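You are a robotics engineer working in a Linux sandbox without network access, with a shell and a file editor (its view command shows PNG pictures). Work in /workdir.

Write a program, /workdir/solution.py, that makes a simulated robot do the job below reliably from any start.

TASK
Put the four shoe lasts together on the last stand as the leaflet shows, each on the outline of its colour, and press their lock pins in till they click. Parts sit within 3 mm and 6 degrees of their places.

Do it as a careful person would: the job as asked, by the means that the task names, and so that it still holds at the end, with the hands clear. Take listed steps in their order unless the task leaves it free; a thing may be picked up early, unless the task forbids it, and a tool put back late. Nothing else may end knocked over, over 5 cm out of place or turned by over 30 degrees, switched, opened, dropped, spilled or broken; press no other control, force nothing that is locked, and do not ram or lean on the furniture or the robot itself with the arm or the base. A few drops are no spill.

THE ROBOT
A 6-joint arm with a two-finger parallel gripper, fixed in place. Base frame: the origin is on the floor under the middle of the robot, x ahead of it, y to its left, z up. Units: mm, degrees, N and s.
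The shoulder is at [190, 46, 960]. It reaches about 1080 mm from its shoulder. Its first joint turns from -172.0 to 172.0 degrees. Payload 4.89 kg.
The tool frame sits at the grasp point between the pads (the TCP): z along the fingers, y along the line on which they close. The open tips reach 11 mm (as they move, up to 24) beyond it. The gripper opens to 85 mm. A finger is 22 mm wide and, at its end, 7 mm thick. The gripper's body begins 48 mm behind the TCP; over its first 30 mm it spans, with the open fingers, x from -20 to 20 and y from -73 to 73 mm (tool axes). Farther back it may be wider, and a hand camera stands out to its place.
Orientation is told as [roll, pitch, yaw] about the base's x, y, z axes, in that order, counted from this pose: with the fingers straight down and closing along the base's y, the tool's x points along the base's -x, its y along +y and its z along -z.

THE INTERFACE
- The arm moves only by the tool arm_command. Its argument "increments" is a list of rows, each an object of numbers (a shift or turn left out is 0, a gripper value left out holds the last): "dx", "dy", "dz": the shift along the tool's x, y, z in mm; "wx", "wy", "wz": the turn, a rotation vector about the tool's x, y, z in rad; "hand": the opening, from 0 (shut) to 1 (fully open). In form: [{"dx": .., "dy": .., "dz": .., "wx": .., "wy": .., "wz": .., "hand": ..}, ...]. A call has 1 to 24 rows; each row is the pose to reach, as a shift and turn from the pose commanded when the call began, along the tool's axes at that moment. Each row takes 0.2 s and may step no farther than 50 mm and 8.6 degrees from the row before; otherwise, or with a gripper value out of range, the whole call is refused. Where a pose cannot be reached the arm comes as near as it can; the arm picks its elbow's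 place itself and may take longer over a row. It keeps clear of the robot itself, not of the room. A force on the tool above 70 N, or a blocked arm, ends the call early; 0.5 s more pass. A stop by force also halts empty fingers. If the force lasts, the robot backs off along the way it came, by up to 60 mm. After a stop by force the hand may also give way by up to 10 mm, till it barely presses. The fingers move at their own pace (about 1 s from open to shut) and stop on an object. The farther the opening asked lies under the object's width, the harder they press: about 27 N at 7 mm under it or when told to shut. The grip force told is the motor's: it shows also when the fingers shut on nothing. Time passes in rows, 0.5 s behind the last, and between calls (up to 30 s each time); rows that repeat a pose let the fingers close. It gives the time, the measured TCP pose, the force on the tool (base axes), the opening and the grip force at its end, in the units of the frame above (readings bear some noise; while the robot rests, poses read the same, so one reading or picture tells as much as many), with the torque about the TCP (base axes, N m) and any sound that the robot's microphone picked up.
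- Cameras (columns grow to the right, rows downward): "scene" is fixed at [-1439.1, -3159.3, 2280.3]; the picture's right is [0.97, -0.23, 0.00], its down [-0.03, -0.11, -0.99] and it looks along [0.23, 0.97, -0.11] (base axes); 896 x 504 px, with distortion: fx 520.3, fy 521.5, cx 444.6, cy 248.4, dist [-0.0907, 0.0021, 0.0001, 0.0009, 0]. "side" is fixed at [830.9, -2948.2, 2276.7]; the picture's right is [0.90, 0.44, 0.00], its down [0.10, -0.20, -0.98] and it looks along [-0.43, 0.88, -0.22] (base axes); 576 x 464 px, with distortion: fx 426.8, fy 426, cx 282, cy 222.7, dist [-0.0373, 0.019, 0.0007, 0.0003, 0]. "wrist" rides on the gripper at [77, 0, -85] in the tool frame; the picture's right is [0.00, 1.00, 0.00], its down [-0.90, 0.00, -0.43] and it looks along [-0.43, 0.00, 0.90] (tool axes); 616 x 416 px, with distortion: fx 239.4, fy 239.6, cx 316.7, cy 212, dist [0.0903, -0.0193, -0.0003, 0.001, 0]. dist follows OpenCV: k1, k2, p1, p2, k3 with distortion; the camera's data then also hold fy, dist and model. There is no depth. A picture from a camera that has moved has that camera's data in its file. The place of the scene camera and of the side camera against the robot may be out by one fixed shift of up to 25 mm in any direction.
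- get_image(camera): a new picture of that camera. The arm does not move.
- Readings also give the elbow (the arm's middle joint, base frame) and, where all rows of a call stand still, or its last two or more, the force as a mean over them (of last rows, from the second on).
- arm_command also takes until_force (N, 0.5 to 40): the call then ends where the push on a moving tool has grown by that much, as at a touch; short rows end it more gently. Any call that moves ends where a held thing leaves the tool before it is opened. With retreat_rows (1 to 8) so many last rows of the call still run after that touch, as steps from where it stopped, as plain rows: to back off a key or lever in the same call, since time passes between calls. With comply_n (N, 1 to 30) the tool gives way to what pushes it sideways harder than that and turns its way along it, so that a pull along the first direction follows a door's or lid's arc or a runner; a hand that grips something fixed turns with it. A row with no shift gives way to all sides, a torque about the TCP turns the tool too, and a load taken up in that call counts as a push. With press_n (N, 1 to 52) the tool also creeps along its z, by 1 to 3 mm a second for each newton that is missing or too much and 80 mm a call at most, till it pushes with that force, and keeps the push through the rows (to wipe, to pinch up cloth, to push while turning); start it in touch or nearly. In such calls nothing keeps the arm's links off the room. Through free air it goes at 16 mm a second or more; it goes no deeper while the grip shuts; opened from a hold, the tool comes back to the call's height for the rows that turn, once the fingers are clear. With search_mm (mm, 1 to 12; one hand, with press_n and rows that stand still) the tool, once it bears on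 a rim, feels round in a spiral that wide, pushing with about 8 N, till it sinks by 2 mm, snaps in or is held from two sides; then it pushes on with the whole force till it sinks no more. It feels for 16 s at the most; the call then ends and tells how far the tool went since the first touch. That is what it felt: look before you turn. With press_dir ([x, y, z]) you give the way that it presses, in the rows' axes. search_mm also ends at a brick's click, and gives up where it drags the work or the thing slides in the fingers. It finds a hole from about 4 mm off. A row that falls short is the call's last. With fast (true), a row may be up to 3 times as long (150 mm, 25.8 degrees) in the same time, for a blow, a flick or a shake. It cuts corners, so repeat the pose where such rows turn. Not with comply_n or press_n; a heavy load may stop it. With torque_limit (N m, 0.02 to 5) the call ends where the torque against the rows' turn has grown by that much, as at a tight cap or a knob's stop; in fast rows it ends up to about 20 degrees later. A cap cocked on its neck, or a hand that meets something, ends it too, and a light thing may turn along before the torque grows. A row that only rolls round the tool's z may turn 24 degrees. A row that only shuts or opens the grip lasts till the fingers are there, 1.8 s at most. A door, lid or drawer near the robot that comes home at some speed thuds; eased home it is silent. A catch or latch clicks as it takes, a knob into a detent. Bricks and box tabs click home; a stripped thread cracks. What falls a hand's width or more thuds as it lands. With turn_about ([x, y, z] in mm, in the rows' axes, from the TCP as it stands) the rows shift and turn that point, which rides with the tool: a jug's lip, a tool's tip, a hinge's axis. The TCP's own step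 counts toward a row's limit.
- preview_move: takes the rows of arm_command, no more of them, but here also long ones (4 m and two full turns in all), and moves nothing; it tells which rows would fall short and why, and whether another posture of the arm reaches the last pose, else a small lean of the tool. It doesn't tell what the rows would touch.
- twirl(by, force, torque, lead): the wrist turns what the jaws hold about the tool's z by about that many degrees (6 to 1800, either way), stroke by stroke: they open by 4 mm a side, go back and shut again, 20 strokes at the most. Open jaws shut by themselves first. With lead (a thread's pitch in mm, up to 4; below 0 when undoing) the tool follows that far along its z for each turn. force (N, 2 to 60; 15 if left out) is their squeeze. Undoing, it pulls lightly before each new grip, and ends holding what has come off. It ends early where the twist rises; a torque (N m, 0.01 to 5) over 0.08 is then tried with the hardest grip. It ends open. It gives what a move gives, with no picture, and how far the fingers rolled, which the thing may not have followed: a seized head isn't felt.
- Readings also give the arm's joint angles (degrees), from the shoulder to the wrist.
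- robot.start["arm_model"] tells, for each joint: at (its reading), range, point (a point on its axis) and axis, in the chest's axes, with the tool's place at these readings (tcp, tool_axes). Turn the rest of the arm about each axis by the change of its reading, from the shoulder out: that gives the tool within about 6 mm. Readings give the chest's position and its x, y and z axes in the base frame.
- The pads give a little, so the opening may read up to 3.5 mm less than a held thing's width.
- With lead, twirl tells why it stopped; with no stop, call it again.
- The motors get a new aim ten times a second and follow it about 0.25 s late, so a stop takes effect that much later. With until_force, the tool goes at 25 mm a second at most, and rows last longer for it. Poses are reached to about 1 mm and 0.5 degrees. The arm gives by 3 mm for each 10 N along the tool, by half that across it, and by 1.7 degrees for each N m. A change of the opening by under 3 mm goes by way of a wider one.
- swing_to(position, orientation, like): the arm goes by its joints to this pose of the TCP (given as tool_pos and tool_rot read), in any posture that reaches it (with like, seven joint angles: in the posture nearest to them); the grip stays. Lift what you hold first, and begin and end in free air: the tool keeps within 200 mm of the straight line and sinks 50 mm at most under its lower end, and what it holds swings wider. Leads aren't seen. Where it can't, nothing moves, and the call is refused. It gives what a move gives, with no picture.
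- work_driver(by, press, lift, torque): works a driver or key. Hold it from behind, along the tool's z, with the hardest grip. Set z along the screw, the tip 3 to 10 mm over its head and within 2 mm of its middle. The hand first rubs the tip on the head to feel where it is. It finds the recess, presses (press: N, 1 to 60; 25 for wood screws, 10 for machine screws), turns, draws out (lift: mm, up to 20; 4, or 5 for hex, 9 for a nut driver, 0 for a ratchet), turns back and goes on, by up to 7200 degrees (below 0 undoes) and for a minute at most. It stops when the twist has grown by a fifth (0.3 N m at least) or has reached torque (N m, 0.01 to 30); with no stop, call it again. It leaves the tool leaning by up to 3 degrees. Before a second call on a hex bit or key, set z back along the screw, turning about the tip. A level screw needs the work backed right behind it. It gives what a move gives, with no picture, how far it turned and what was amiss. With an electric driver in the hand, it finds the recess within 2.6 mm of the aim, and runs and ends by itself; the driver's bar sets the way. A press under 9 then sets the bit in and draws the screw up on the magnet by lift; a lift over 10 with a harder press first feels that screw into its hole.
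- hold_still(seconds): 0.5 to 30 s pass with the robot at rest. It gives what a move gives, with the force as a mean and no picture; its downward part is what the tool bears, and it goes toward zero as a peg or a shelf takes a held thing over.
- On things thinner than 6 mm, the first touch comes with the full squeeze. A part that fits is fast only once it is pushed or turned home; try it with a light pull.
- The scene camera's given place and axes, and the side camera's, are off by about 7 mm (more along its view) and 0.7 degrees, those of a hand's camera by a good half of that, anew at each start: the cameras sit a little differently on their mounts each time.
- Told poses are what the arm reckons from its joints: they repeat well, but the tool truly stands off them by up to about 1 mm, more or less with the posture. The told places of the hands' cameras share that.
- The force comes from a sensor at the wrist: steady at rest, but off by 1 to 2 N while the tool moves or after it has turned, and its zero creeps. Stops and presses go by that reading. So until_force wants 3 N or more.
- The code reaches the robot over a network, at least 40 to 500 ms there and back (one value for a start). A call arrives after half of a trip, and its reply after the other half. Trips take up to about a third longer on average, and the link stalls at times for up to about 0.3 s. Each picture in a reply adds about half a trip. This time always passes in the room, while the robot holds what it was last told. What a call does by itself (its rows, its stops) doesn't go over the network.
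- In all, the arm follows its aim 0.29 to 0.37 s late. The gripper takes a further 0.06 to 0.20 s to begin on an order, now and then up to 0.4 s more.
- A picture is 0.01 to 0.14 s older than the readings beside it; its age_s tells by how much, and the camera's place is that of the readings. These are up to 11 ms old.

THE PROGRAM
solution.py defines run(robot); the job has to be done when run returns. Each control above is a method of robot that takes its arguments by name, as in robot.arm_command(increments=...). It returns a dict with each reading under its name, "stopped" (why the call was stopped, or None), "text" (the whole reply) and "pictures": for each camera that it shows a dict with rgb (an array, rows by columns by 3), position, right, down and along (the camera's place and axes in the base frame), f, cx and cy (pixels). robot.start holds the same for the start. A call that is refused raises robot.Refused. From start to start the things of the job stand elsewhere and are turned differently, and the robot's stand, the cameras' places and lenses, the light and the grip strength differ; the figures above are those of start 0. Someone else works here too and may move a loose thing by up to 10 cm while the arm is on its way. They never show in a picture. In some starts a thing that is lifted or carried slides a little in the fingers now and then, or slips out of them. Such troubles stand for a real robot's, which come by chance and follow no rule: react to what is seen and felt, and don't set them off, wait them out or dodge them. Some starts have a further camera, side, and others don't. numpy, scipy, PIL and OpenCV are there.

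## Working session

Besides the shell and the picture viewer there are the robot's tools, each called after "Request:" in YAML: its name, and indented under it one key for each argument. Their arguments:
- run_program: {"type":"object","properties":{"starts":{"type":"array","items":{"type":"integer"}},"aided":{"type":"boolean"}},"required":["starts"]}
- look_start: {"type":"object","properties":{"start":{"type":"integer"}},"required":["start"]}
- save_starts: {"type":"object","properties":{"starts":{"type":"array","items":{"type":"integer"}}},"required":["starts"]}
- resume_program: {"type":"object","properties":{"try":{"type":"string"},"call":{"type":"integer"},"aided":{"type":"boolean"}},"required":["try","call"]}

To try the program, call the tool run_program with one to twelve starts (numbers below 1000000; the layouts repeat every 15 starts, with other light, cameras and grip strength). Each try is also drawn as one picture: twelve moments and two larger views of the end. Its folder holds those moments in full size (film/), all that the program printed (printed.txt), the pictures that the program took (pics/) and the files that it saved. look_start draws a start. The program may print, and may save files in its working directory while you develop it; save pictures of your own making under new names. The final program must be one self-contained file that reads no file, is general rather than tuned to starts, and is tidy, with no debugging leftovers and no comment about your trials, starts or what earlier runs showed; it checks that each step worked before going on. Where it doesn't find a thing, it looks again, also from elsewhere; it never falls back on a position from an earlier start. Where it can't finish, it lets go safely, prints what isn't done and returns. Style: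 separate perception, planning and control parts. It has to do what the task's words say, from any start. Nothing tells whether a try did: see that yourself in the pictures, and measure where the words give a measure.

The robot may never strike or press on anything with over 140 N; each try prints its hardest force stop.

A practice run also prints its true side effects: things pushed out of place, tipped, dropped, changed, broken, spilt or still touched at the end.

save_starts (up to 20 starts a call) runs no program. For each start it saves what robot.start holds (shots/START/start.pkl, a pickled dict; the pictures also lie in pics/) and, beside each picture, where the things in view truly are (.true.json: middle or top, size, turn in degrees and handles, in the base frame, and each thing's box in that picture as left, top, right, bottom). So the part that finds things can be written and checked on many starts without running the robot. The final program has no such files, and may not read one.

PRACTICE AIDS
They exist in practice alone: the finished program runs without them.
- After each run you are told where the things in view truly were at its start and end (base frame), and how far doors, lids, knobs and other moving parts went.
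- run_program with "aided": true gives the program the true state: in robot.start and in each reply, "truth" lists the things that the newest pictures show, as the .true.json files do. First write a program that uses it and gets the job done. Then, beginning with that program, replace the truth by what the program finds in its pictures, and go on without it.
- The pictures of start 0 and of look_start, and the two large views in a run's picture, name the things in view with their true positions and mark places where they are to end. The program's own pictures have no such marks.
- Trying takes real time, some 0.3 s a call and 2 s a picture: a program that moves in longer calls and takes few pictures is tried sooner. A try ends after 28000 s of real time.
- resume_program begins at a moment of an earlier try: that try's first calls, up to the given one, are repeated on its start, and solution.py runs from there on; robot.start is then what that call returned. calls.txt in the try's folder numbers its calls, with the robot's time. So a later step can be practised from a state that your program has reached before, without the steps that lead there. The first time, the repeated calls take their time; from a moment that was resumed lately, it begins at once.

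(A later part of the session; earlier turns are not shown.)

```bash
cd /workdir && cat src/70_arm.py src/72_job.py
```

```text
# ======================================================================================
# Control: the arm
# ======================================================================================

class Mishap(Exception):
    """A step went wrong in a way that a new look and a new plan may mend."""


class CannotFinish(Exception):
    """There is no way on."""


class Arm:
    """Sends poses to the robot and keeps its latest readings.

    Rows count from the measured pose, so each call makes up for what the last one missed.
    """

    MOST_ROWS = 24
    STIFFNESS = 2.3  # N for each mm that the aim lies beyond a contact

    def __init__(self, robot):
        self.robot = robot
        self.kinematics = Kinematics(robot.start)
        self.mount_error = np.eye(4)
        self.clicks = 0
        self._reading_errors = [np.zeros(6)]
        self._read(robot.start)

    def _read(self, reply):
        axes = Rotation.from_euler("xyz", reply["tool_rot"], degrees=True).as_matrix()
        self._reading = frame(reply["tool_pos"], axes @ FINGERS_DOWN)
        self.gap = float(reply["finger_gap"])
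        self.clicks += any(word in str(reply.get("heard")) for word in ("snap", "click"))
        return reply

    @property
    def pose(self):
        """The tool's pose, rid of the readings' steady error against the camera's place."""
        return nudged(self._reading, np.mean(self._reading_errors, axis=0), self._reading[:3, 3])

    def look(self):
        view = View(self.robot.get_image(camera="wrist")["pictures"]["wrist"], self.gap, self.mount_error)
        self._reading_errors.append(step_between(self._reading, view.tool, self._reading[:3, 3]))
        return view

    def follow(self, poses, gap=None, **options):
        """Runs through the poses; tells whether the arm got to the end."""
        hand = {} if gap is None else {"hand": float(np.clip(gap / FULL_GAP, 0, 1))}
        for first in range(0, len(poses), self.MOST_ROWS):
            rows = []
            for change in inverse(poses[first - 1] if first else self.pose) @ poses[first:first + self.MOST_ROWS]:
                values = np.r_[change[:3, 3], np.radians(rotation_vector(change[:3, :3]))]
                rows.append(dict(zip(("dx", "dy", "dz", "wx", "wy", "wz"), np.round(values, 6).tolist()), **hand))
            try:
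                reply = self._read(self.robot.arm_command(increments=rows, **options))
            except self.robot.Refused as refusal:
                raise Mishap(f"a move was refused: {refusal}") from refusal
            if reply["stopped"] or "out of reach" in reply["text"]:
                return False
        return True

    def move(self, goals, strides=(40.0,), gap=None, **options):
        """Goes through the goals in straight lines, with a row's stride for each; the last holds on."""
        poses = [self.pose]
        for goal, stride in zip(goals, itertools.chain(strides, itertools.repeat(strides[-1]))):
            poses += self.kinematics.between(poses[-1], goal, stride)
        return self.follow(poses[1:] + poses[-1:], gap, **options)

    def lower(self, goal, force):
        """Goes to a goal, slowly at the end, unless something pushes back first."""
        way = (self.pose - goal)[:3, 3]
        if length(way) < 14:
            return self.move([goal], (2.0,), until_force=force)
        return self.move([shifted(goal, 10 * unit(way)), goal], (5.0, 2.0), until_force=force)

    def feel_in(self):
        """Feels round, pressing lightly down, till the held part sinks into the opening that it bears on."""
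        self.follow([self.pose] * 2, press_n=9, search_mm=5, press_dir=(-self.pose[2, :3]).tolist())

    def grip(self, gap):
        self.follow([self.pose], gap)

    def height_over(self, pose):
        return self.pose[2, 3] - pose[2, 3]


# ======================================================================================
# Control: looking round
# ======================================================================================

BENCH_HEIGHTS = np.arange(690, 820, 12)
# Views of the stand (yaw, lean, distance) and of the bench beside it (place along it, yaw).
STAND_VIEWS = ((0, -12, 300), (80, 28, 280), (90, -5, 360), (0, 28, 250),
               (-80, 28, 280), (-90, -5, 360), (-165, 0, 380))
BENCH_VIEWS = ((230, -90), (430, -90), (380, 0), (-380, 0), (-430, 90), (-230, 90))


class Lookout:
    """Takes the camera round and keeps the scene up to date."""

    def __init__(self, arm):
        self.arm, self.kinematics = arm, arm.kinematics
        self.scene = None
        self.leads = []  # places where missing parts may be
        self.alarms = []  # places where a part seemed to be gone
        self.surveys = 0

    def room(self, *without):
        return Room(self.scene, self.kinematics, without)

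    def travel(self, goal, gap=FULL_GAP):
        """Takes the empty hand to a pose, over the tops of all parts."""
        way = self.room().route(self.arm.pose, goal, gap, height=self.scene.stand[2, 3] + 120)
        if way is None:
            raise Mishap("there is no free way for the hand")
        if abs(self.arm.gap - gap) > 3 and self.arm.height_over(way[0]) < -5:
            self.arm.move(way[:1], (25.0,))
        if not self.arm.move(way, gap=gap):
            raise Mishap("the arm was stopped on its way")

    def look_at(self, target, distance):
        """Up to three views of a place, from different sides."""
        return self._views_from(self.room().viewpoints(target, distance, 3, self.arm.pose))

    def _views_from(self, poses):
        views = []
        for pose in poses:
            if self.room().clearance(pose, FULL_GAP) > 15:
                with suppress(Mishap):
                    self.travel(pose)
                    views.append(self.arm.look())
        return views

    def _facing(self, point, yaw, lean, distance):
        turn = heading(-self.scene.stand[:3, 0]) + yaw
        return looking_at(apply(self.scene.stand, point), tool_axes(turn, lean, turn), distance)

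    def _find_stand(self):
        self.arm.move([shifted(self.arm.pose, UP * max(1100 - self.arm.pose[2, 3], 0))])
        for reach, bearing in itertools.product((560, 680, 450), (-12, -45, 20, 55, -80)):
            spot = self.kinematics.base * [1, 1, 0] + rotation(z=bearing) @ [reach, 0, 1060]
            self.arm.move([frame(spot, tool_axes(bearing, 10, bearing))], gap=FULL_GAP)
            view = self.arm.look()
            stand = find_stand(view, BENCH_HEIGHTS)
            if stand is not None:
                self.scene = Scene(stand)
                return view
        raise CannotFinish("the last stand was not found")

    def _find_leaflet(self):
        for y in (0, -120, 120):
            for view in self._views_from([self._facing((-190, y, 110), 0, 35, 350)]):
                self.scene.leaflet = find_leaflet(view, self.scene)
                if self.scene.leaflet is not None:
                    return view
        raise CannotFinish("the leaflet was not found")

    def _calibrate(self, views):
        for turn in (0, 25, -25):
            views += self._views_from([self._facing((35, 0, 0), yaw + turn, *rest) for yaw, *rest in STAND_VIEWS])
            calibration = calibrate(views, self.scene.stand)
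            if calibration is not None:
                self.arm.mount_error, self.scene.stand = calibration
                return views
        raise CannotFinish("the stand's outlines could not be measured")

    def begin(self):
        """Finds the stand, learns how the camera sits on the hand and surveys the bench."""
        stand_view, leaflet_view = self._find_stand(), self._find_leaflet()
        views = self._calibrate([stand_view]) + [leaflet_view]
        for view in views:
            view.set_mount_error(self.arm.mount_error)
        self.scene.leaflet = find_leaflet(leaflet_view, self.scene, least=0.0)
        self.survey(views)

    def survey(self, views=None):
        """Looks over the whole bench, each time from other sides."""
        x, turn = ((20, 0), (-150, 30), (120, -30))[self.surveys % 3]
        self.surveys += 1
        views = views or self.look_at(apply(self.scene.stand, (x, 0, 0)), 340)
        views += self._views_from([self._facing((x, y, -12), yaw + turn, 8, 380) for y, yaw in BENCH_VIEWS])
        block = find_block(views, self.scene)
        if block is not None:
            self.scene.block = block
        self.update(views)

    def inspect(self):
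        """Looks at the stand; tells whether all parts that were fitted are still there."""
        fitted = [part for part in self.scene.parts if part.placed]
        self.update(self.look_at(apply(self.scene.stand, (20, 0, 20)), 280))
        return all(part in self.scene.parts for part in fitted)

    def lose(self, part):
        """Forgets where a part is, and notes to look round there."""
        self.scene.parts.remove(part)
        self.leads.insert(0, np.r_[part.centre[:2], self.scene.stand[2, 3]])

    def verify(self, views):
        """Tells whether the views agree with the scene; parts that they lack are lost.

        A part that twice turned up again where it seemed to be gone is not doubted further.
        """
        gone = [part for part in self.scene.parts
                if sum(length(part.centre - alarm) < 4 for alarm in self.alarms) < 2
                and is_gone(views, part, self.scene)]
        for part in gone:
            self.alarms.append(part.centre)
            self.lose(part)
        return not gone

    def update(self, views):
        self.verify(views)
        known = list(self.scene.parts)
        self.leads += find_missing_parts(views, self.scene)
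        for part in self.scene.others(*known):
            if tilt_of(part.pose) > 3:
                self.study(part)

    def study(self, part):
        """Measures a fallen part from close by, and drops it from the scene if it was a mistake."""
        views = self.look_at(part.centre, 200)
        if len(views) > 1:
            seen, score = refit(views, part, self.scene, self.scene.others(part), ANY_WAY)
            part.pose = seen.pose
            if score < 0.5:
                self.scene.parts.remove(part)

    def follow_leads(self):
        """Looks closely at the places where missing parts may be."""
        visited = []
        while self.leads and not self.scene.complete and len(visited) < 4:
            lead = self.leads.pop(0)
            if all(length((lead - place)[:2]) > 40 for place in visited):
                visited.append(lead)
                self.update(self.look_at(lead, 250))
        self.leads = []


# ======================================================================================
# Control: handling parts
# ======================================================================================

SEAT_TOLERANCE = 1.5
AIM_SHIFTS = ((0, 0), (0, 0), (1.3, 0), (-1.3, 0), (0, 1.3), (0, -1.3))  # for one try after another


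class Handler:
    """Carries out one planned move, checking each step."""

    def __init__(self, lookout, move, aim_shifts):
        self.lookout, self.arm, self.scene = lookout, lookout.arm, lookout.scene
        self.move, self.part, self.aim_shifts = move, move.part, aim_shifts
        self.others = self.scene.others(self.part)
        self.room = lookout.room(self.part)
        self.pick = None  # the tool's pose where it takes the part
        self.held = None  # the part's pose in the tool frame

    def carry_out(self):
        self.approach()
        try:
            {"fit": self.fit, "park": self.park, "rake": self.rake}[self.move.action]()
        finally:
            if self.held is not None:
                self.put_back()

    def approach(self):
        """Looks at the part from just above and comes down round it."""
        part, grasp = self.part, self.move.grasp
        tool = part.pose @ grasp.pose
        self.lookout.travel(self.room.raised(tool, tool[2, 3] + 85))
        view = self.arm.look()
        if not self.lookout.verify([view]):
            raise Mishap("something has been moved")
        seen, score = refit([view], part, self.scene, self.others, ON_ITS_BASE)
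        if score < (0.35 if part.kind == "pin" else 0.55):
            self.lookout.lose(part)
            raise Mishap(f"the {part.name} is not as it was")
        moved, part.pose = part.offset(seen.pose), seen.pose
        if moved > 3:
            raise Mishap(f"the {part.name} has shifted")
        self.pick = part.pose @ grasp.pose
        self.arm.grip(self.move.gap)
        self.arm.move([shifted(self.pick, 45 * UP)], (10.0,), until_force=6)
        if self.arm.move([shifted(self.pick, 6 * UP)], (10.0,), until_force=6):
            self.arm.lower(self.pick, 5)
        if length((self.arm.pose - self.pick)[:3, 3]) > 2.5:
            self.abandon(f"the fingers met something at the {part.name}")

    def grip(self):
        """Shuts the fingers and notes how the part sits in them."""
        self.arm.grip(0)
        if self.part.kind == "pin":
            held, score = inverse(self.arm.pose) @ self.part.pose, 1.0
            held[1, 3] -= apply(held, self.part.shape.centre)[1]
        else:
            view = self.arm.look()
            seen, score = refit([view], self.part, self.scene, self.others, SQUEEZED)
            held = inverse(view.tool) @ seen.pose
        if abs(self.arm.gap - self.move.grasp.width) > 6.5 or score < 0.3:
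            self.arm.grip(max(self.move.gap, self.arm.gap + 6))
            self.abandon(f"the grip on the {self.part.name} is not as planned")
        self.held = held

    def withdraw(self):
        self.held, tool = None, self.arm.pose
        self.arm.move([self.room.raised(tool, tool[2, 3] + rise) for rise in (30, 80)], (15.0, 30.0))

    def abandon(self, reason):
        self.withdraw()
        self.lookout.lose(self.part)
        raise Mishap(reason)

    def feel_hold(self):
        self.part.pose = self.arm.pose @ self.held
        if self.arm.gap < 5:
            self.abandon(f"the {self.part.name} slipped out of the fingers")

    def check_hold(self):
        """Looks how the part sits in the fingers now; tells how far it has slid.

        A pin is too small to slide far and stay in the fingers: it is fitted by feel.
        """
        self.feel_hold()
        if self.part.kind == "pin":
            return 0.0
        view = self.arm.look()
        self.part.pose = view.tool @ self.held
        seen = in_hand(view, self.part, self.scene, self.others)
        if seen is None:
            raise Mishap(f"the {self.part.name} has turned in the fingers")
        slid, self.part.pose = self.part.offset(seen.pose), seen.pose
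        self.held = inverse(view.tool) @ seen.pose
        return slid

    def tool_for(self, pose):
        return pose @ inverse(self.held)

    def carry(self, tool):
        way = self.room.route(self.arm.pose, tool, self.arm.gap, apply(self.held, self.part.shape.hull))
        return way is not None and self.arm.move(way, (15.0, 30.0))

    def carry_over(self, shift):
        """Carries the part to a place in free air near its goal, and makes up for any slide."""
        for _ in range(3):
            arrived = self.carry(self.tool_for(shifted(self.move.goal, shift)))
            slid = self.check_hold()
            if self.room.clearance(self.tool_for(shifted(self.move.goal, 5 * UP)), self.arm.gap) < -1:
                break
            if arrived and slid < 3:
                return
        raise Mishap(f"the {self.part.name} cannot be put down as it is held")

    def set_down(self, goal, force):
        """Lowers the part till it bears; tells how far above its goal that was."""
        self.arm.lower(self.tool_for(shifted(goal, -2.5 * UP)), force)
        self.feel_hold()
        return self.arm.height_over(self.tool_for(goal))

    def release(self):
        grasp = Grasp(inverse(self.held), self.arm.gap, 0.0, False)
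        opening = self.room.opening(self.part.at(shifted(self.part.pose, 3 * UP)), grasp)
        self.arm.grip(opening[0] if opening else self.arm.gap + 10)
        self.withdraw()

    def put_back(self):
        """Sets the part down where it was taken, to be looked at and gripped anew."""
        self.carry(shifted(self.pick, 40 * UP))
        if self.arm.gap >= 5:
            self.arm.lower(shifted(self.arm.pose, -self.arm.height_over(self.pick) * UP), 4)
            self.arm.grip(max(self.move.gap, self.arm.gap + 6))
        self.part.pose = self.arm.pose @ self.held
        self.withdraw()
        self.lookout.lose(self.part)

    def rake(self):
        stroke = (self.move.goal - self.part.pose)[:3, 3]
        self.arm.move([shifted(self.pick, stroke)], (6.0,), until_force=10)
        self.arm.move([shifted(self.arm.pose, -5 * unit(stroke))])
        self.part.pose = self.move.goal
        self.withdraw()
        self.lookout.lose(self.part)

    def park(self):
        self.grip()
        self.carry_over(22 * UP)
        self.set_down(self.move.goal, 4)
        self.release()
        self.part.pose = self.move.goal
        if tilt_of(self.move.goal) > 3:
            self.lookout.lose(self.part)
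        else:
            self.lookout.verify([self.arm.look()])

    def enter(self, place):
        """Lowers the part into the start of its guided way; tells whether it went in."""
        touch = self.tool_for(shifted(place, ENTRY[self.part.kind] * UP))
        if self.arm.move([shifted(touch, 16 * UP)], (20.0,)):
            went_freely = self.arm.lower(shifted(touch, 4 * UP), 5) and self.arm.lower(shifted(touch, -7 * UP), 6)
            self.feel_hold()
            if not went_freely:
                self.arm.feel_in()
            if self.check_hold() < 2.5 and self.arm.height_over(touch) < -5.5:
                return True
        self.feel_hold()
        return False

    def fit(self):
        self.grip()
        part, goal = self.part, self.move.goal
        place = self.scene.nearest_place(part.at(goal))
        seat = frame(place[:3, 3], goal[:3, :3])
        hover = shifted(seat, (ENTRY[part.kind] + 20) * UP)
        # Foreparts and insteps are looked at a little ahead of their heels, which have their colour.
        ahead = place[:3, 0] * (60 if part.kind in ("forepart", "instep") else 0)
        for shift in itertools.islice(self.aim_shifts, 1 if part.kind == "pin" else 3):
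            self.carry_over((hover - goal)[:3, 3] + ahead)
            aside = place[:3, :2] @ shift
            if self.enter(shifted(seat, aside)):
                height = self.set_down(shifted(goal, aside), 12) if self.part.pose[2, 3] > goal[2, 3] else 0.0
                self.release()
                part.placed, part.home = True, part.kind != "pin" and abs(height) < SEAT_TOLERANCE
                part.pose = place if part.home or part.kind == "pin" else shifted(place, height * UP)
                self.lookout.verify([self.arm.look()])
                return
            self.arm.move([shifted(self.arm.pose, -self.arm.height_over(self.tool_for(hover)) * UP)], (5.0,))
            self.feel_hold()
        raise Mishap(f"the {part.name} would not go in")


# ======================================================================================
# Control: the job
# ======================================================================================

PRESS_POINTS = {"heel": (-18, 0, 68), "forepart": (23, 0, 22), "instep": (12, 0, 46), "pin": (0, 0, PIN_LENGTH)}
MOST_STEPS, MOST_SEARCHES = 90, 4


class Job:
    """Works through the leaflet's steps: all heels, all foreparts, all insteps, all pins."""

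    def __init__(self, robot):
        self.arm = Arm(robot)
        self.lookout = Lookout(self.arm)
        self.spoiled_grasps = defaultdict(list)
        self.aim_shifts = defaultdict(lambda: itertools.cycle(AIM_SHIFTS))
        self.clicked = set()
        self.searches = 0

    @property
    def scene(self):
        return self.lookout.scene

    def open_places(self):
        return [(kind, colour) for kind in STAGES for colour in COLOURS
                if not (self.scene and getattr(self.scene.occupant(kind, colour), "home", False))]

    def work(self):
        self.lookout.begin()
        inspected = STAGES[0]
        for _ in range(MOST_STEPS):
            try:
                self.recover()
                stage = next((kind for kind, _ in self.open_places()), None)
                if stage != inspected:
                    if self.lookout.inspect():
                        inspected = stage
                elif stage is None:
                    return
                else:
                    self.advance(stage)
            except Mishap as mishap:
                print(f"Trying again: {mishap}.")
        raise CannotFinish("too many steps went wrong")

    def recover(self):
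        """Looks for parts that have just gone missing: near where they were, then everywhere."""
        if self.lookout.leads:
            self.lookout.follow_leads()
            if not self.scene.complete:
                self.lookout.survey()
                self.lookout.follow_leads()

    def advance(self, kind):
        """Takes the next step with the parts of one kind."""
        for part in self.scene.parts:
            if part.kind == kind and part.placed and not part.home:
                return self.press_home(part)
        move = Planner(self.scene, self.arm.kinematics, self.spoiled_grasps).next_move(kind)
        if move is None:
            return self.search_again(kind)
        clicks = self.arm.clicks
        try:
            Handler(self.lookout, move, self.aim_shifts[move.part.name]).carry_out()
        except Mishap:
            self.spoiled_grasps[move.part.name].append(move.grasp)
            raise
        if move.action == "fit":
            del self.aim_shifts[move.part.name]
            if kind == "pin" and self.arm.clicks > clicks:
                self.clicked.add(self.scene.nearest_colour(move.part))

    def search_again(self, kind):
        self.searches += 1
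        if self.searches > MOST_SEARCHES:
            raise CannotFinish(f"a {kind} is missing or cannot be reached")
        for part in [part for part in self.scene.parts if part.kind == kind and not part.placed]:
            self.lookout.lose(part)
        self.lookout.survey()
        self.lookout.follow_leads()

    def press(self, part, force):
        """Presses on a part with the shut finger tips; tells how far above its seat it stayed."""
        place = self.scene.nearest_place(part)
        point = apply(place, PRESS_POINTS[part.kind]) + UP * finger_reach(0)
        neutral = self.arm.kinematics.neutral_yaw(point)
        tool = frame(point, tool_axes(neutral + wrapped(2 * (heading(place[:3, 0]) - neutral)) / 2))
        above = shifted(tool, (ENTRY[part.kind] + 14) * UP)
        if self.arm.gap > 3 or length((self.arm.pose - above)[:2, 3]) > 10:
            self.lookout.travel(self.lookout.room().raised(above, place[2, 3] + 120), gap=0)
            self.arm.grip(0)
        self.arm.move([above], (15.0,))
        depth = force / Arm.STIFFNESS
        self.arm.lower(shifted(tool, -depth * UP), min(force + 12, 40))
        height = self.arm.height_over(tool)
        self.arm.move([shifted(above, depth * UP)], (12.0,))
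        return height

    def press_home(self, part):
        """Presses a part in till it is felt to be seated, or a pin till it is heard to click."""
        colour = self.scene.nearest_colour(part)
        for force in (15, 30):
            clicks = self.arm.clicks
            height = self.press(part, force)
            if part.kind == "pin" and self.arm.clicks > clicks:
                self.clicked.add(colour)
            if height < -2 * SEAT_TOLERANCE:
                self.lookout.lose(part)
                raise Mishap(f"the {part.name} is not in its place")
            part.home = colour in self.clicked if part.kind == "pin" else height < SEAT_TOLERANCE
            part.pose = shifted(self.scene.nearest_place(part), (0 if part.home else height) * UP)
            if part.home:
                return
        part.placed = False
        raise Mishap(f"the {part.name} does not go home")

    def stand_clear(self):
        if self.scene is not None:
            self.arm.move([self.lookout.room().raised(self.arm.pose, self.scene.stand[2, 3] + 200)])


def run(robot):
    job = Job(robot)
    try:
        job.work()
        print("Done: four lasts are together on their outlines, and their pins have clicked.")
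    except (CannotFinish, Mishap) as reason:
        left = ", ".join(f"{colour} {kind}" for kind, colour in job.open_places())
        print(f"Not done, as {reason}. Still to be fitted: {left}.")
    job.stand_clear()
```

```bash
cd /workdir && cat src/35_stand.py src/38_bench.py src/40_parts.py src/42_search.py
```

```text
# ======================================================================================
# Perception: the stand and the camera's mount
# ======================================================================================

def painted_line_pixels(view, colour):
    """Pixels of thin lines of this colour on a dark ground."""
    ground = cv2.morphologyEx(view.grey, cv2.MORPH_OPEN, np.ones((7, 7), np.uint8))
    along, across = view.tint(colour)
    line = (view.grey > 1.15 * ground + 6) & (along > 16) & (np.abs(across) < 0.25 * along)
    solid = cv2.erode((along > 16).astype(np.uint8), np.ones((7, 7), np.uint8))
    return np.argwhere(line & ~grown(solid, 6) & ~view.hand)[:, ::-1].astype(float)


def vote_for_stand(view, heights):
    """The stand pose that most line pixels agree with, roughly, or None."""
    cell, cells = 8.0, 200
    lines = {colour: painted_line_pixels(view, colour) for colour in COLOURS}
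    lines = {colour: px[::len(px) // 70 + 1] for colour, px in lines.items() if len(px) > 20}
    if len(lines) < 2:
        return None
    best_votes, best = 0, None
    corner = view.eye[:2] - cell * cells / 2
    for z in heights:
        seen = {colour: view.on_level(px, z)[:, None, :2] - corner for colour, px in lines.items()}
        for yaw in range(0, 360, 3):
            axes = rotation(z=yaw)
            origins = np.vstack([(points - OUTLINES[colour][::3] @ axes[:2].T).reshape(-1, 2)
                                 for colour, points in seen.items()])
            at = np.floor(origins / cell).astype(int)
            at = at[((at >= 0) & (at < cells)).all(1)]
            votes = np.bincount(at[:, 0] * cells + at[:, 1], minlength=1)
            if votes.max() > best_votes:
                place = corner + cell * (np.array(divmod(votes.argmax(), cells)) + 0.5)
                best_votes, best = votes.max(), frame((*place, z), axes)
    return best


def outline_misses(view, stand, reach, hidden):
    """Outline points, their normals in the picture and how far off the painted lines run."""
    found = []
    offsets = np.arange(-reach - 5, reach + 5.1, 0.5)
    for colour, outline in OUTLINES.items():
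        points = apply(stand, outline)
        pixels = view.project(points)
        normals = unit(np.roll(pixels, 1, 0) - np.roll(pixels, -1, 0))[:, ::-1] * [1, -1]
        profile = profile_pixels(pixels, normals, offsets)
        along, across = view.tint(colour, profile)
        along = along - np.percentile(along, 25, axis=1, keepdims=True)
        across = across - np.median(across, axis=1, keepdims=True)
        index, miss = peak_offsets(ndimage.gaussian_filter1d(along, 1.5), offsets, 10, 7, 0.4)
        row = np.arange(len(points))
        peak = along[row, index]
        good = ((peak > 14) & (np.abs(across[row, index]) < 0.35 * peak)
                & (np.abs(along[row, index - 10]) < 0.3 * peak)
                & (np.abs(along[row, index + 10]) < 0.3 * peak)
                & view.shows(profile, hidden).all(1) & (view.depth(points) > 60))
        found.append((points[good], normals[good], miss[good]))
    return [np.concatenate(column) for column in zip(*found)]


def fit_stand(view, stand, reaches=(8, 6, 4, 3, 2, 1.5, 1.5), hidden=None):
    """The stand's pose as one view shows it, the fit's weight matrix and its support."""
    for reach in reaches:
        points, normals, misses = outline_misses(view, stand, reach, hidden)
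        weight, pull = normal_equations(view.edge_rows(points, normals, stand[:3, 3]), misses, reach / 3)
        stand = nudged(stand, np.linalg.solve(weight + np.diag([0.02] * 3 + [1.0] * 3), pull), stand[:3, 3])
    return stand, weight, int((np.abs(misses) < 0.7).sum())


def find_stand(view, heights):
    """The stand's pose, level and good to a few mm, or None where the view doesn't show it."""
    guess = vote_for_stand(view, heights)
    if guess is None:
        return None
    stand, _, support = fit_stand(view, guess)
    if support < 220 or tilt_of(stand) > 5:
        return None
    return levelled(stand)


def calibrate(views, stand):
    """The camera's mount error and the stand's pose that make the views agree, or None."""
    arm_scatter = np.diag([0.2] * 3 + [0.06] * 3) ** 2
    fits = []
    for view in views:
        seen, weight, support = fit_stand(view, stand)
        if support > 150:
            scatter = 0.1 * np.linalg.inv(weight) + arm_scatter
            fits.append((view, inverse(view.pose) @ seen, np.linalg.cholesky(np.linalg.inv(scatter)).T))
    if len(fits) < 5:
        return None

    def unpack(x):
        return frame(x[:3], rotation(*x[3:6])), nudged(stand, x[6:], stand[:3, 3])

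    def disagreement(x):
        error, pose = unpack(x)
        terms = [root @ step_between(pose, view.told_pose @ error @ local, pose[:3, 3])
                 for view, local, root in fits]
        return np.concatenate(terms + [x[:3] / 6, x[3:6], np.degrees(pose[:2, 2]) / 0.08])

    error, pose = unpack(least_squares(disagreement, np.zeros(12), loss="soft_l1", f_scale=2.0).x)
    return error, levelled(pose)


# ======================================================================================
# Perception: the leaflet and the pin block
# ======================================================================================

def bench_lattice(scene, height, spacing):
    """Rows of points over the whole bench, at this height above it."""
    xs, ys = (np.arange(BENCH_BOX[0][k], BENCH_BOX[1][k] + 25, spacing) for k in (0, 1))
    return apply(scene.stand, np.stack(np.broadcast_arrays(xs[:, None], ys, BENCH_BOX[1][2] + height), -1))


def agreement(views, masks, hidden, lattice):
    """For each point, the share of the views that see it in which it falls on the mask."""
    votes, count = np.zeros(lattice.shape[:2]), np.zeros(lattice.shape[:2])
    for view, mask, blocked in zip(views, masks, hidden):
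        pixels = view.project(lattice)
        weight = view.shows(pixels, blocked) * (view.depth(lattice) > 30) * steepness(view, lattice)
        votes += weight * sample(mask.astype(np.float32), pixels)
        count += weight
    return votes / np.maximum(count, 0.05)


def steepness(view, points):
    """A weight that is 1 for points seen from straight above and 0 from 60 degrees on."""
    return np.maximum(2 * unit(view.eye - points)[..., 2] - 1, 0)


def leaflet_template():
    """Points on the leaflet's dark pictures, weighted against points on the paper round them."""
    dark = np.zeros((300, 420), np.uint8)
    cv2.fillPoly(dark, [np.array(picture) + (210, 0) for picture in LEAFLET_PICTURES], 1)
    groups = [np.argwhere(mask[::14, ::14]) * 14 for mask in (dark > 0, grown(dark, 17) & ~grown(dark, 2))]
    row, column = np.vstack(groups).T
    weights = np.concatenate([np.full(len(group), sign / len(group)) for group, sign in zip(groups, (1, -1))])
    return apply(LEAFLET_PAGE, np.c_[column - 210, row, 0 * row]), weights


def find_leaflet(view, scene, least=0.45):
    """The leaflet's pose behind the stand, or None where it matches less than this."""
    points, weights = leaflet_template()
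    dimmest = view.rgb.min(2)
    darkness = cv2.blur((dimmest < 0.5 * np.percentile(dimmest, 85)).astype(np.float32), (5, 5))
    best, score = np.array([-250.0, 0.0, 0.0]), 0.0
    for span, step in (((120, 300, 30), 12.0), ((12, 12, 6), 3.0), ((3, 3, 1.5), 1.0)):
        places = box_points(best[:2] - span[:2], best[:2] + span[:2], step)
        places = np.c_[places, np.full(len(places), BENCH_BOX[1][2])]
        for yaw in np.arange(best[2] - span[2], best[2] + span[2] + 0.1, step / 2):
            pixels = view.project(apply(scene.stand, places[:, None] + points @ rotation(z=yaw).T))
            scores = (sample(darkness, pixels) * view.shows(pixels)) @ weights
            if scores.max() > score:
                best, score = np.r_[places[scores.argmax(), :2], yaw], scores.max()
    if score < least:
        return None
    return scene.stand @ frame((*best[:2], BENCH_BOX[1][2]), rotation(z=best[2]))


def find_block(views, scene):
    """The wooden pin block's pose, or None."""
    lattice = bench_lattice(scene, BLOCK_BOX[1][2], 3.0)
    share = agreement(views, [view.colour_mask("wood") for view in views], [None] * len(views), lattice)
    wood = ndimage.binary_opening(ndimage.binary_fill_holes(share > 0.6), iterations=3)
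    labels, count = ndimage.label(wood)
    for label in range(1, count + 1):
        points = lattice[labels == label]
        middle, sides, angle = cv2.minAreaRect(points[:, :2].astype(np.float32))
        if abs(max(sides) - 220) < 25 and abs(min(sides) - 40) < 15:
            foot = points[:, 2].mean() - BLOCK_BOX[1][2]
            return frame((*middle, foot), rotation(z=angle + 90 * (sides[0] > sides[1])))
    return None


def beyond_bench(view, scene):
    low, high = BENCH_BOX
    bench = box_corners((low[0] - 60, low[1] - 60, high[2]), (high[0] - 3, high[1] + 40, high[2]))
    return ~view.cover(apply(scene.stand, bench))


def clutter(view, scene):
    """Pixels whose colours mislead: the leaflet and all that lies beyond the bench."""
    return beyond_bench(view, scene) | view.cover(apply(scene.leaflet, LEAFLET))


# ======================================================================================
# Perception: coloured parts
# ======================================================================================

EDGE_INSET, SHADE_INSET = 0.3, 1.6  # pixels by which colour fades inside a lit or a shaded contour


def contour(view, part, spacing=2.0):
    """Points along a part's silhouette: in space, in the picture, and their outward normals."""
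    points = part.points
    pixels = view.project(points)
    if view.depth(points).min() < 20 or (pixels.max(0) < 0).any() or (pixels.min(0) > view.size).any():
        return np.zeros((0, 3)), np.zeros((0, 2)), np.zeros((0, 2))
    corner, zoom = pixels.min(0) - 5, min(4.0, 1000 / np.ptp(pixels, axis=0).max())
    mask = np.zeros(((np.ptp(pixels, axis=0)[::-1] + 10) * zoom + 2).astype(int), np.uint8)
    hulls = [piece[cv2.convexHull(pixels[piece].astype(np.float32), returnPoints=False)[:, 0]]
             for piece in part.shape.pieces]
    for hull in hulls:
        cv2.fillConvexPoly(mask, np.round((pixels[hull] - corner) * zoom * 16).astype(np.int32), 1, shift=4)
    start, end = np.concatenate(hulls), np.concatenate([np.roll(hull, -1) for hull in hulls])
    sides = pixels[end] - pixels[start]
    way = np.r_[0, np.cumsum(length(sides))]
    stations = np.arange(1e-3, way[-1], spacing)
    side = np.searchsorted(way, stations) - 1
    share = ((stations - way[side]) / np.diff(way)[side])[:, None]
    on_edge, along = pixels[start[side]] + share * sides[side], unit(sides[side])
    normals = along[:, ::-1] * [1, -1]

    def solid(offset):
        at = np.round((on_edge + offset - corner) * zoom).astype(int)
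        return mask[at[:, 1], at[:, 0]] > 0

    keep = (~solid(0.45 * normals) & ~solid(1.5 * normals) & ~solid(3 * normals)
            & solid(1.5 * along - normals) & solid(-1.5 * along - normals))
    local = part.shape.points[start[side]] * (1 - share) + part.shape.points[end[side]] * share
    if part.kind == "heel":
        keep &= (local[:, 0] < -0.5) | (np.abs(local[:, 1]) > 6.5)
    return apply(part.pose, local[keep]), on_edge[keep], normals[keep]


def colour_edges(view, colour, pixels, normals, reach):
    """How far along each normal the colour ends, and where such an edge was found at all."""
    offsets = np.arange(-reach - 3.5, reach + 3.6, 0.5)
    profile = profile_pixels(pixels, normals, offsets)
    (along, across), grey = view.tint(colour, profile), sample(view.grey, profile)
    purity = along / (grey + 15)
    coloured = (purity > 0.17) & (np.abs(across) < 0.4 * along + 2)
    ends = np.roll(coloured, 6, 1) & (np.roll(purity, -6, 1) < 0.5 * np.roll(purity, 6, 1))
    fall = -ndimage.gaussian_filter1d(along - 0.25 * grey, 1.0, order=1)
    index, miss = peak_offsets(fall, offsets, 7, 4, 0.25, ends)
    row = np.arange(len(pixels))
    return miss + EDGE_INSET, ends[row, index] & (fall[row, index] > 0.7)


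def part_misses(view, part, reach, hidden):
    """Edge rows and misses of a part's contour, and how many contour points are in view."""
    points, pixels, normals = contour(view, part)
    shown = view.shows(pixels + 3 * normals, hidden) & view.shows(pixels - 2 * normals, hidden)
    if shown.sum() < 4:
        return np.zeros((0, 6)), np.zeros(0), 0
    points, pixels, normals = points[shown], pixels[shown], normals[shown]
    misses, good = colour_edges(view, part.colour, pixels, normals, reach)
    return view.edge_rows(points[good], normals[good], part.centre), misses[good], len(points)


ON_ITS_BASE = np.array([50, 50, 0.02, 0.02, 0.02, 50])


def fit_part(views, hidden, part, freedom, reaches=(6, 4, 2.5, 1.5, 1.5), axes=np.eye(3)):
    """The part moved onto its edges in the views, and the share of its contour that fits.

    freedom tells how far it is expected to shift and turn along and about each axis.
    """
    first, stiffness = part, stiffness_of(freedom, axes)
    for reach in reaches:
        found = [part_misses(view, part, reach, mask) for view, mask in zip(views, hidden)]
        rows, misses = (np.concatenate([item[k] for item in found]) for k in (0, 1))
        weight, pull = normal_equations(rows, misses, reach / 3)
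        back = step_between(part.pose, first.pose, part.centre)
        step = np.linalg.solve(weight + stiffness + 0.05 * np.eye(6), pull + stiffness @ back)
        part = part.at(nudged(part.pose, step, part.centre))
    left = misses - rows @ step
    return part, ((-SHADE_INSET < left) & (left < 0.8)).sum() / max(sum(item[2] for item in found), 25)



ANY_WAY = np.full(6, 50.0)


def screening(view, part, others):
    """Pixels where other parts stand before this one, or behind it in a like colour."""
    def matters(other):
        alike = part.colour and other.colour and abs(HUE[part.colour] - HUE[other.colour]) < 55
        return alike or length(other.centre - view.eye) < length(part.centre - view.eye)

    return grown(view.silhouette(*[other for other in others if matters(other)]), 1)


def best_views(views, point, count):
    """The nearest views of a point, each from a side of its own."""
    chosen = []
    for view in sorted(views, key=lambda view: length(view.eye - point) * (2 - steepness(view, point))):
        fresh = all(angle_between(view.eye - point, other.eye - point) > 12 for other in chosen)
        if fresh and steepness(view, point) > 0 and view.sees(point + circle(25, 8, 6)).all():
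            chosen.append(view)
    return chosen[:count]


class Patch:
    """A blot of colour cut out of a view, to hold silhouettes against."""

    def __init__(self, view, mask, unknown, point):
        pixels = view.project(point + box_corners((-70, -70, -20), (70, 70, 70)))
        low, high = (np.clip(edge, 0, view.size).astype(int) for edge in (pixels.min(0), pixels.max(0)))
        window = np.s_[low[1]:high[1], low[0]:high[0]]
        labels, _ = ndimage.label(mask[window])
        touched = labels[view.cover(point + circle(8, 0, 8))[window]]
        self.view, self.corner = view, low
        self.known = (~unknown[window] & ~view.hand[window]).astype(np.uint8)
        self.blot = ndimage.binary_fill_holes(np.isin(labels, touched[touched > 0])) * self.known
        self.area = self.blot.sum() * (view.depth(point) / view.focus[0]) ** 2

    def compare(self, part):
        """How well a part's silhouette overlaps the blot, and its offset from it in pixels."""
        drawn = np.zeros_like(self.blot)
        pixels = self.view.project(part.points) - self.corner
        for piece in part.shape.pieces:
            fill_hull(drawn, pixels[piece])
        drawn &= self.known
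        seen, model = cv2.moments(self.blot), cv2.moments(drawn)
        if min(seen["m00"], model["m00"]) == 0:
            return 0.0, np.zeros(2)
        offset = [seen[key] / seen["m00"] - model[key] / model["m00"] for key in ("m10", "m01")]
        return np.count_nonzero(drawn & self.blot) / np.count_nonzero(drawn | self.blot), np.array(offset)


def centred_on(patches, part, freedom):
    """The part shifted onto the blots."""
    rows = np.vstack([patch.view.edge_rows(np.tile(part.centre, (2, 1)), np.eye(2), part.centre)[:, :3]
                      for patch in patches])
    offsets = np.concatenate([patch.compare(part)[1] for patch in patches])
    shift = np.linalg.solve(rows.T @ rows + np.diag(10 / freedom[:3] ** 2), rows.T @ offsets)
    return part.at(shifted(part.pose, shift))


def overlap(patches, part):
    return np.average([patch.compare(part)[0] for patch in patches],
                      weights=[np.sqrt(patch.blot.sum()) for patch in patches])


def resting(kind, colour, axes, point, ground):
    """A part turned so, with its centre over a point and its lowest corner on the ground."""
    shape = SHAPES[kind, colour]
    position = np.r_[(point - axes @ shape.centre)[:2], ground - (shape.hull @ axes[2]).min()]
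    return Part(kind, colour, frame(position, axes))


@dataclass
class Stance:
    """A family of poses to search: its upward directions, yaw step, freedom and a handicap."""
    ways: object
    yaw_step: int
    freedom: np.ndarray
    doubt: float


STANDING = Stance(lambda shape: [UP], 20, ON_ITS_BASE, 0.0)
FALLEN = Stance(lambda shape: shape.fallen_ways, 24, np.array([50, 50, 0.3, 2, 2, 50]), 0.05)
LEANING = Stance(lambda shape: sphere_directions(36), 36, ANY_WAY, 0.12)


def identify(patches, point, colour, stance, scene, hints):
    """The part in this stance that explains some blots best, and its score."""
    def ranked(parts):
        parts = [centred_on(patches, part, stance.freedom) for part in parts]
        return sorted(parts, key=lambda part: -overlap(patches, part))

    views = [patch.view for patch in patches]
    guesses = [resting(kind, colour, rotation(z=yaw) @ rotation(*least_turn(up, UP)), point, scene.ground(point))
               for kind in KINDS if scene.part(kind, colour) is None
               for up in stance.ways(SHAPES[kind, colour]) for yaw in range(0, 360, stance.yaw_step)]
    fits = []
    for guess in ranked(ranked(guesses)[:len(guesses) // 10 + 8])[:len(guesses) // 40 + 4] + hints:
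        hidden = [screening(view, guess, scene.parts) for view in views]
        part, share = fit_part(views, hidden, guess, stance.freedom, (8, 6, 4, 4, 2.5, 1.5, 1.5))
        fits.append((part, share * min(0.55 + 0.5 * overlap(patches, part), 1) - stance.doubt))
    return max(fits, key=lambda fit: fit[1])


def stray_colour(view, scene, colour):
    """Solid blots of a colour that the scene doesn't explain, and the pixels left out."""
    blocked = clutter(view, scene) | grown(view.silhouette(*scene.parts), 2)
    if scene.block is not None and colour in ("orange", "yellow"):
        block = grown(view.cover(apply(scene.block, box_corners(*BLOCK_BOX))), 4)
        blocked |= block & (view.tint(colour)[0] < 0.8 * view.grey)
    mask = view.colour_mask(colour) & ~blocked & ~view.hand
    line_width = int(np.ceil(2.0 * view.focus[0] / (view.eye[2] - scene.stand[2, 3])))
    return mask & grown(~grown(~mask, line_width), line_width + 2), blocked


def stray_blots(views, scene, colour):
    """Places over the bench where the views agree on stray colour, each with its patches."""
    masks, unknown = zip(*[stray_colour(view, scene, colour) for view in views])
    lattice = bench_lattice(scene, 18, 4.0)
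    share = cv2.blur(agreement(views, masks, unknown, lattice), (3, 3))
    blots = []
    while share.max() > 0.45 and len(blots) < 5:
        labels, _ = ndimage.label(share > 0.7 * share.max())
        blot = labels == labels.flat[share.argmax()]
        point = lattice[blot].mean(0)
        share[grown(blot, 6)] = 0
        patches = [Patch(view, masks[views.index(view)], unknown[views.index(view)], point)
                   for view in best_views(views, point, 4)]
        patches = [patch for patch in patches if patch.area > 350][:3]
        if patches:
            blots.append((point, patches))
    return blots


def find_coloured_parts(views, scene, colour):
    """Adds to the scene the parts of a colour that it lacks and that the views show; returns doubtful spots."""
    while any(scene.part(kind, colour) is None for kind in KINDS):
        blots = stray_blots(views, scene, colour)
        fits = [[] for _ in blots]
        for stance, enough in ((STANDING, 0.8), (FALLEN, 0.77), (LEANING, 0.6)):
            for (point, patches), known in zip(blots, fits):
                if stance is not LEANING or len(patches) > 1:
                    known.append(identify(patches, point, colour, stance, scene, [part for part, _ in known]))
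            best = sorted([max(known, key=lambda fit: fit[1]) for known in fits], key=lambda fit: fit[1])
            found = {part.kind: part for part, score in best if score > enough}
            if found:
                scene.parts += found.values()
                break
        else:
            return [point for point, _ in blots]
    return []
```

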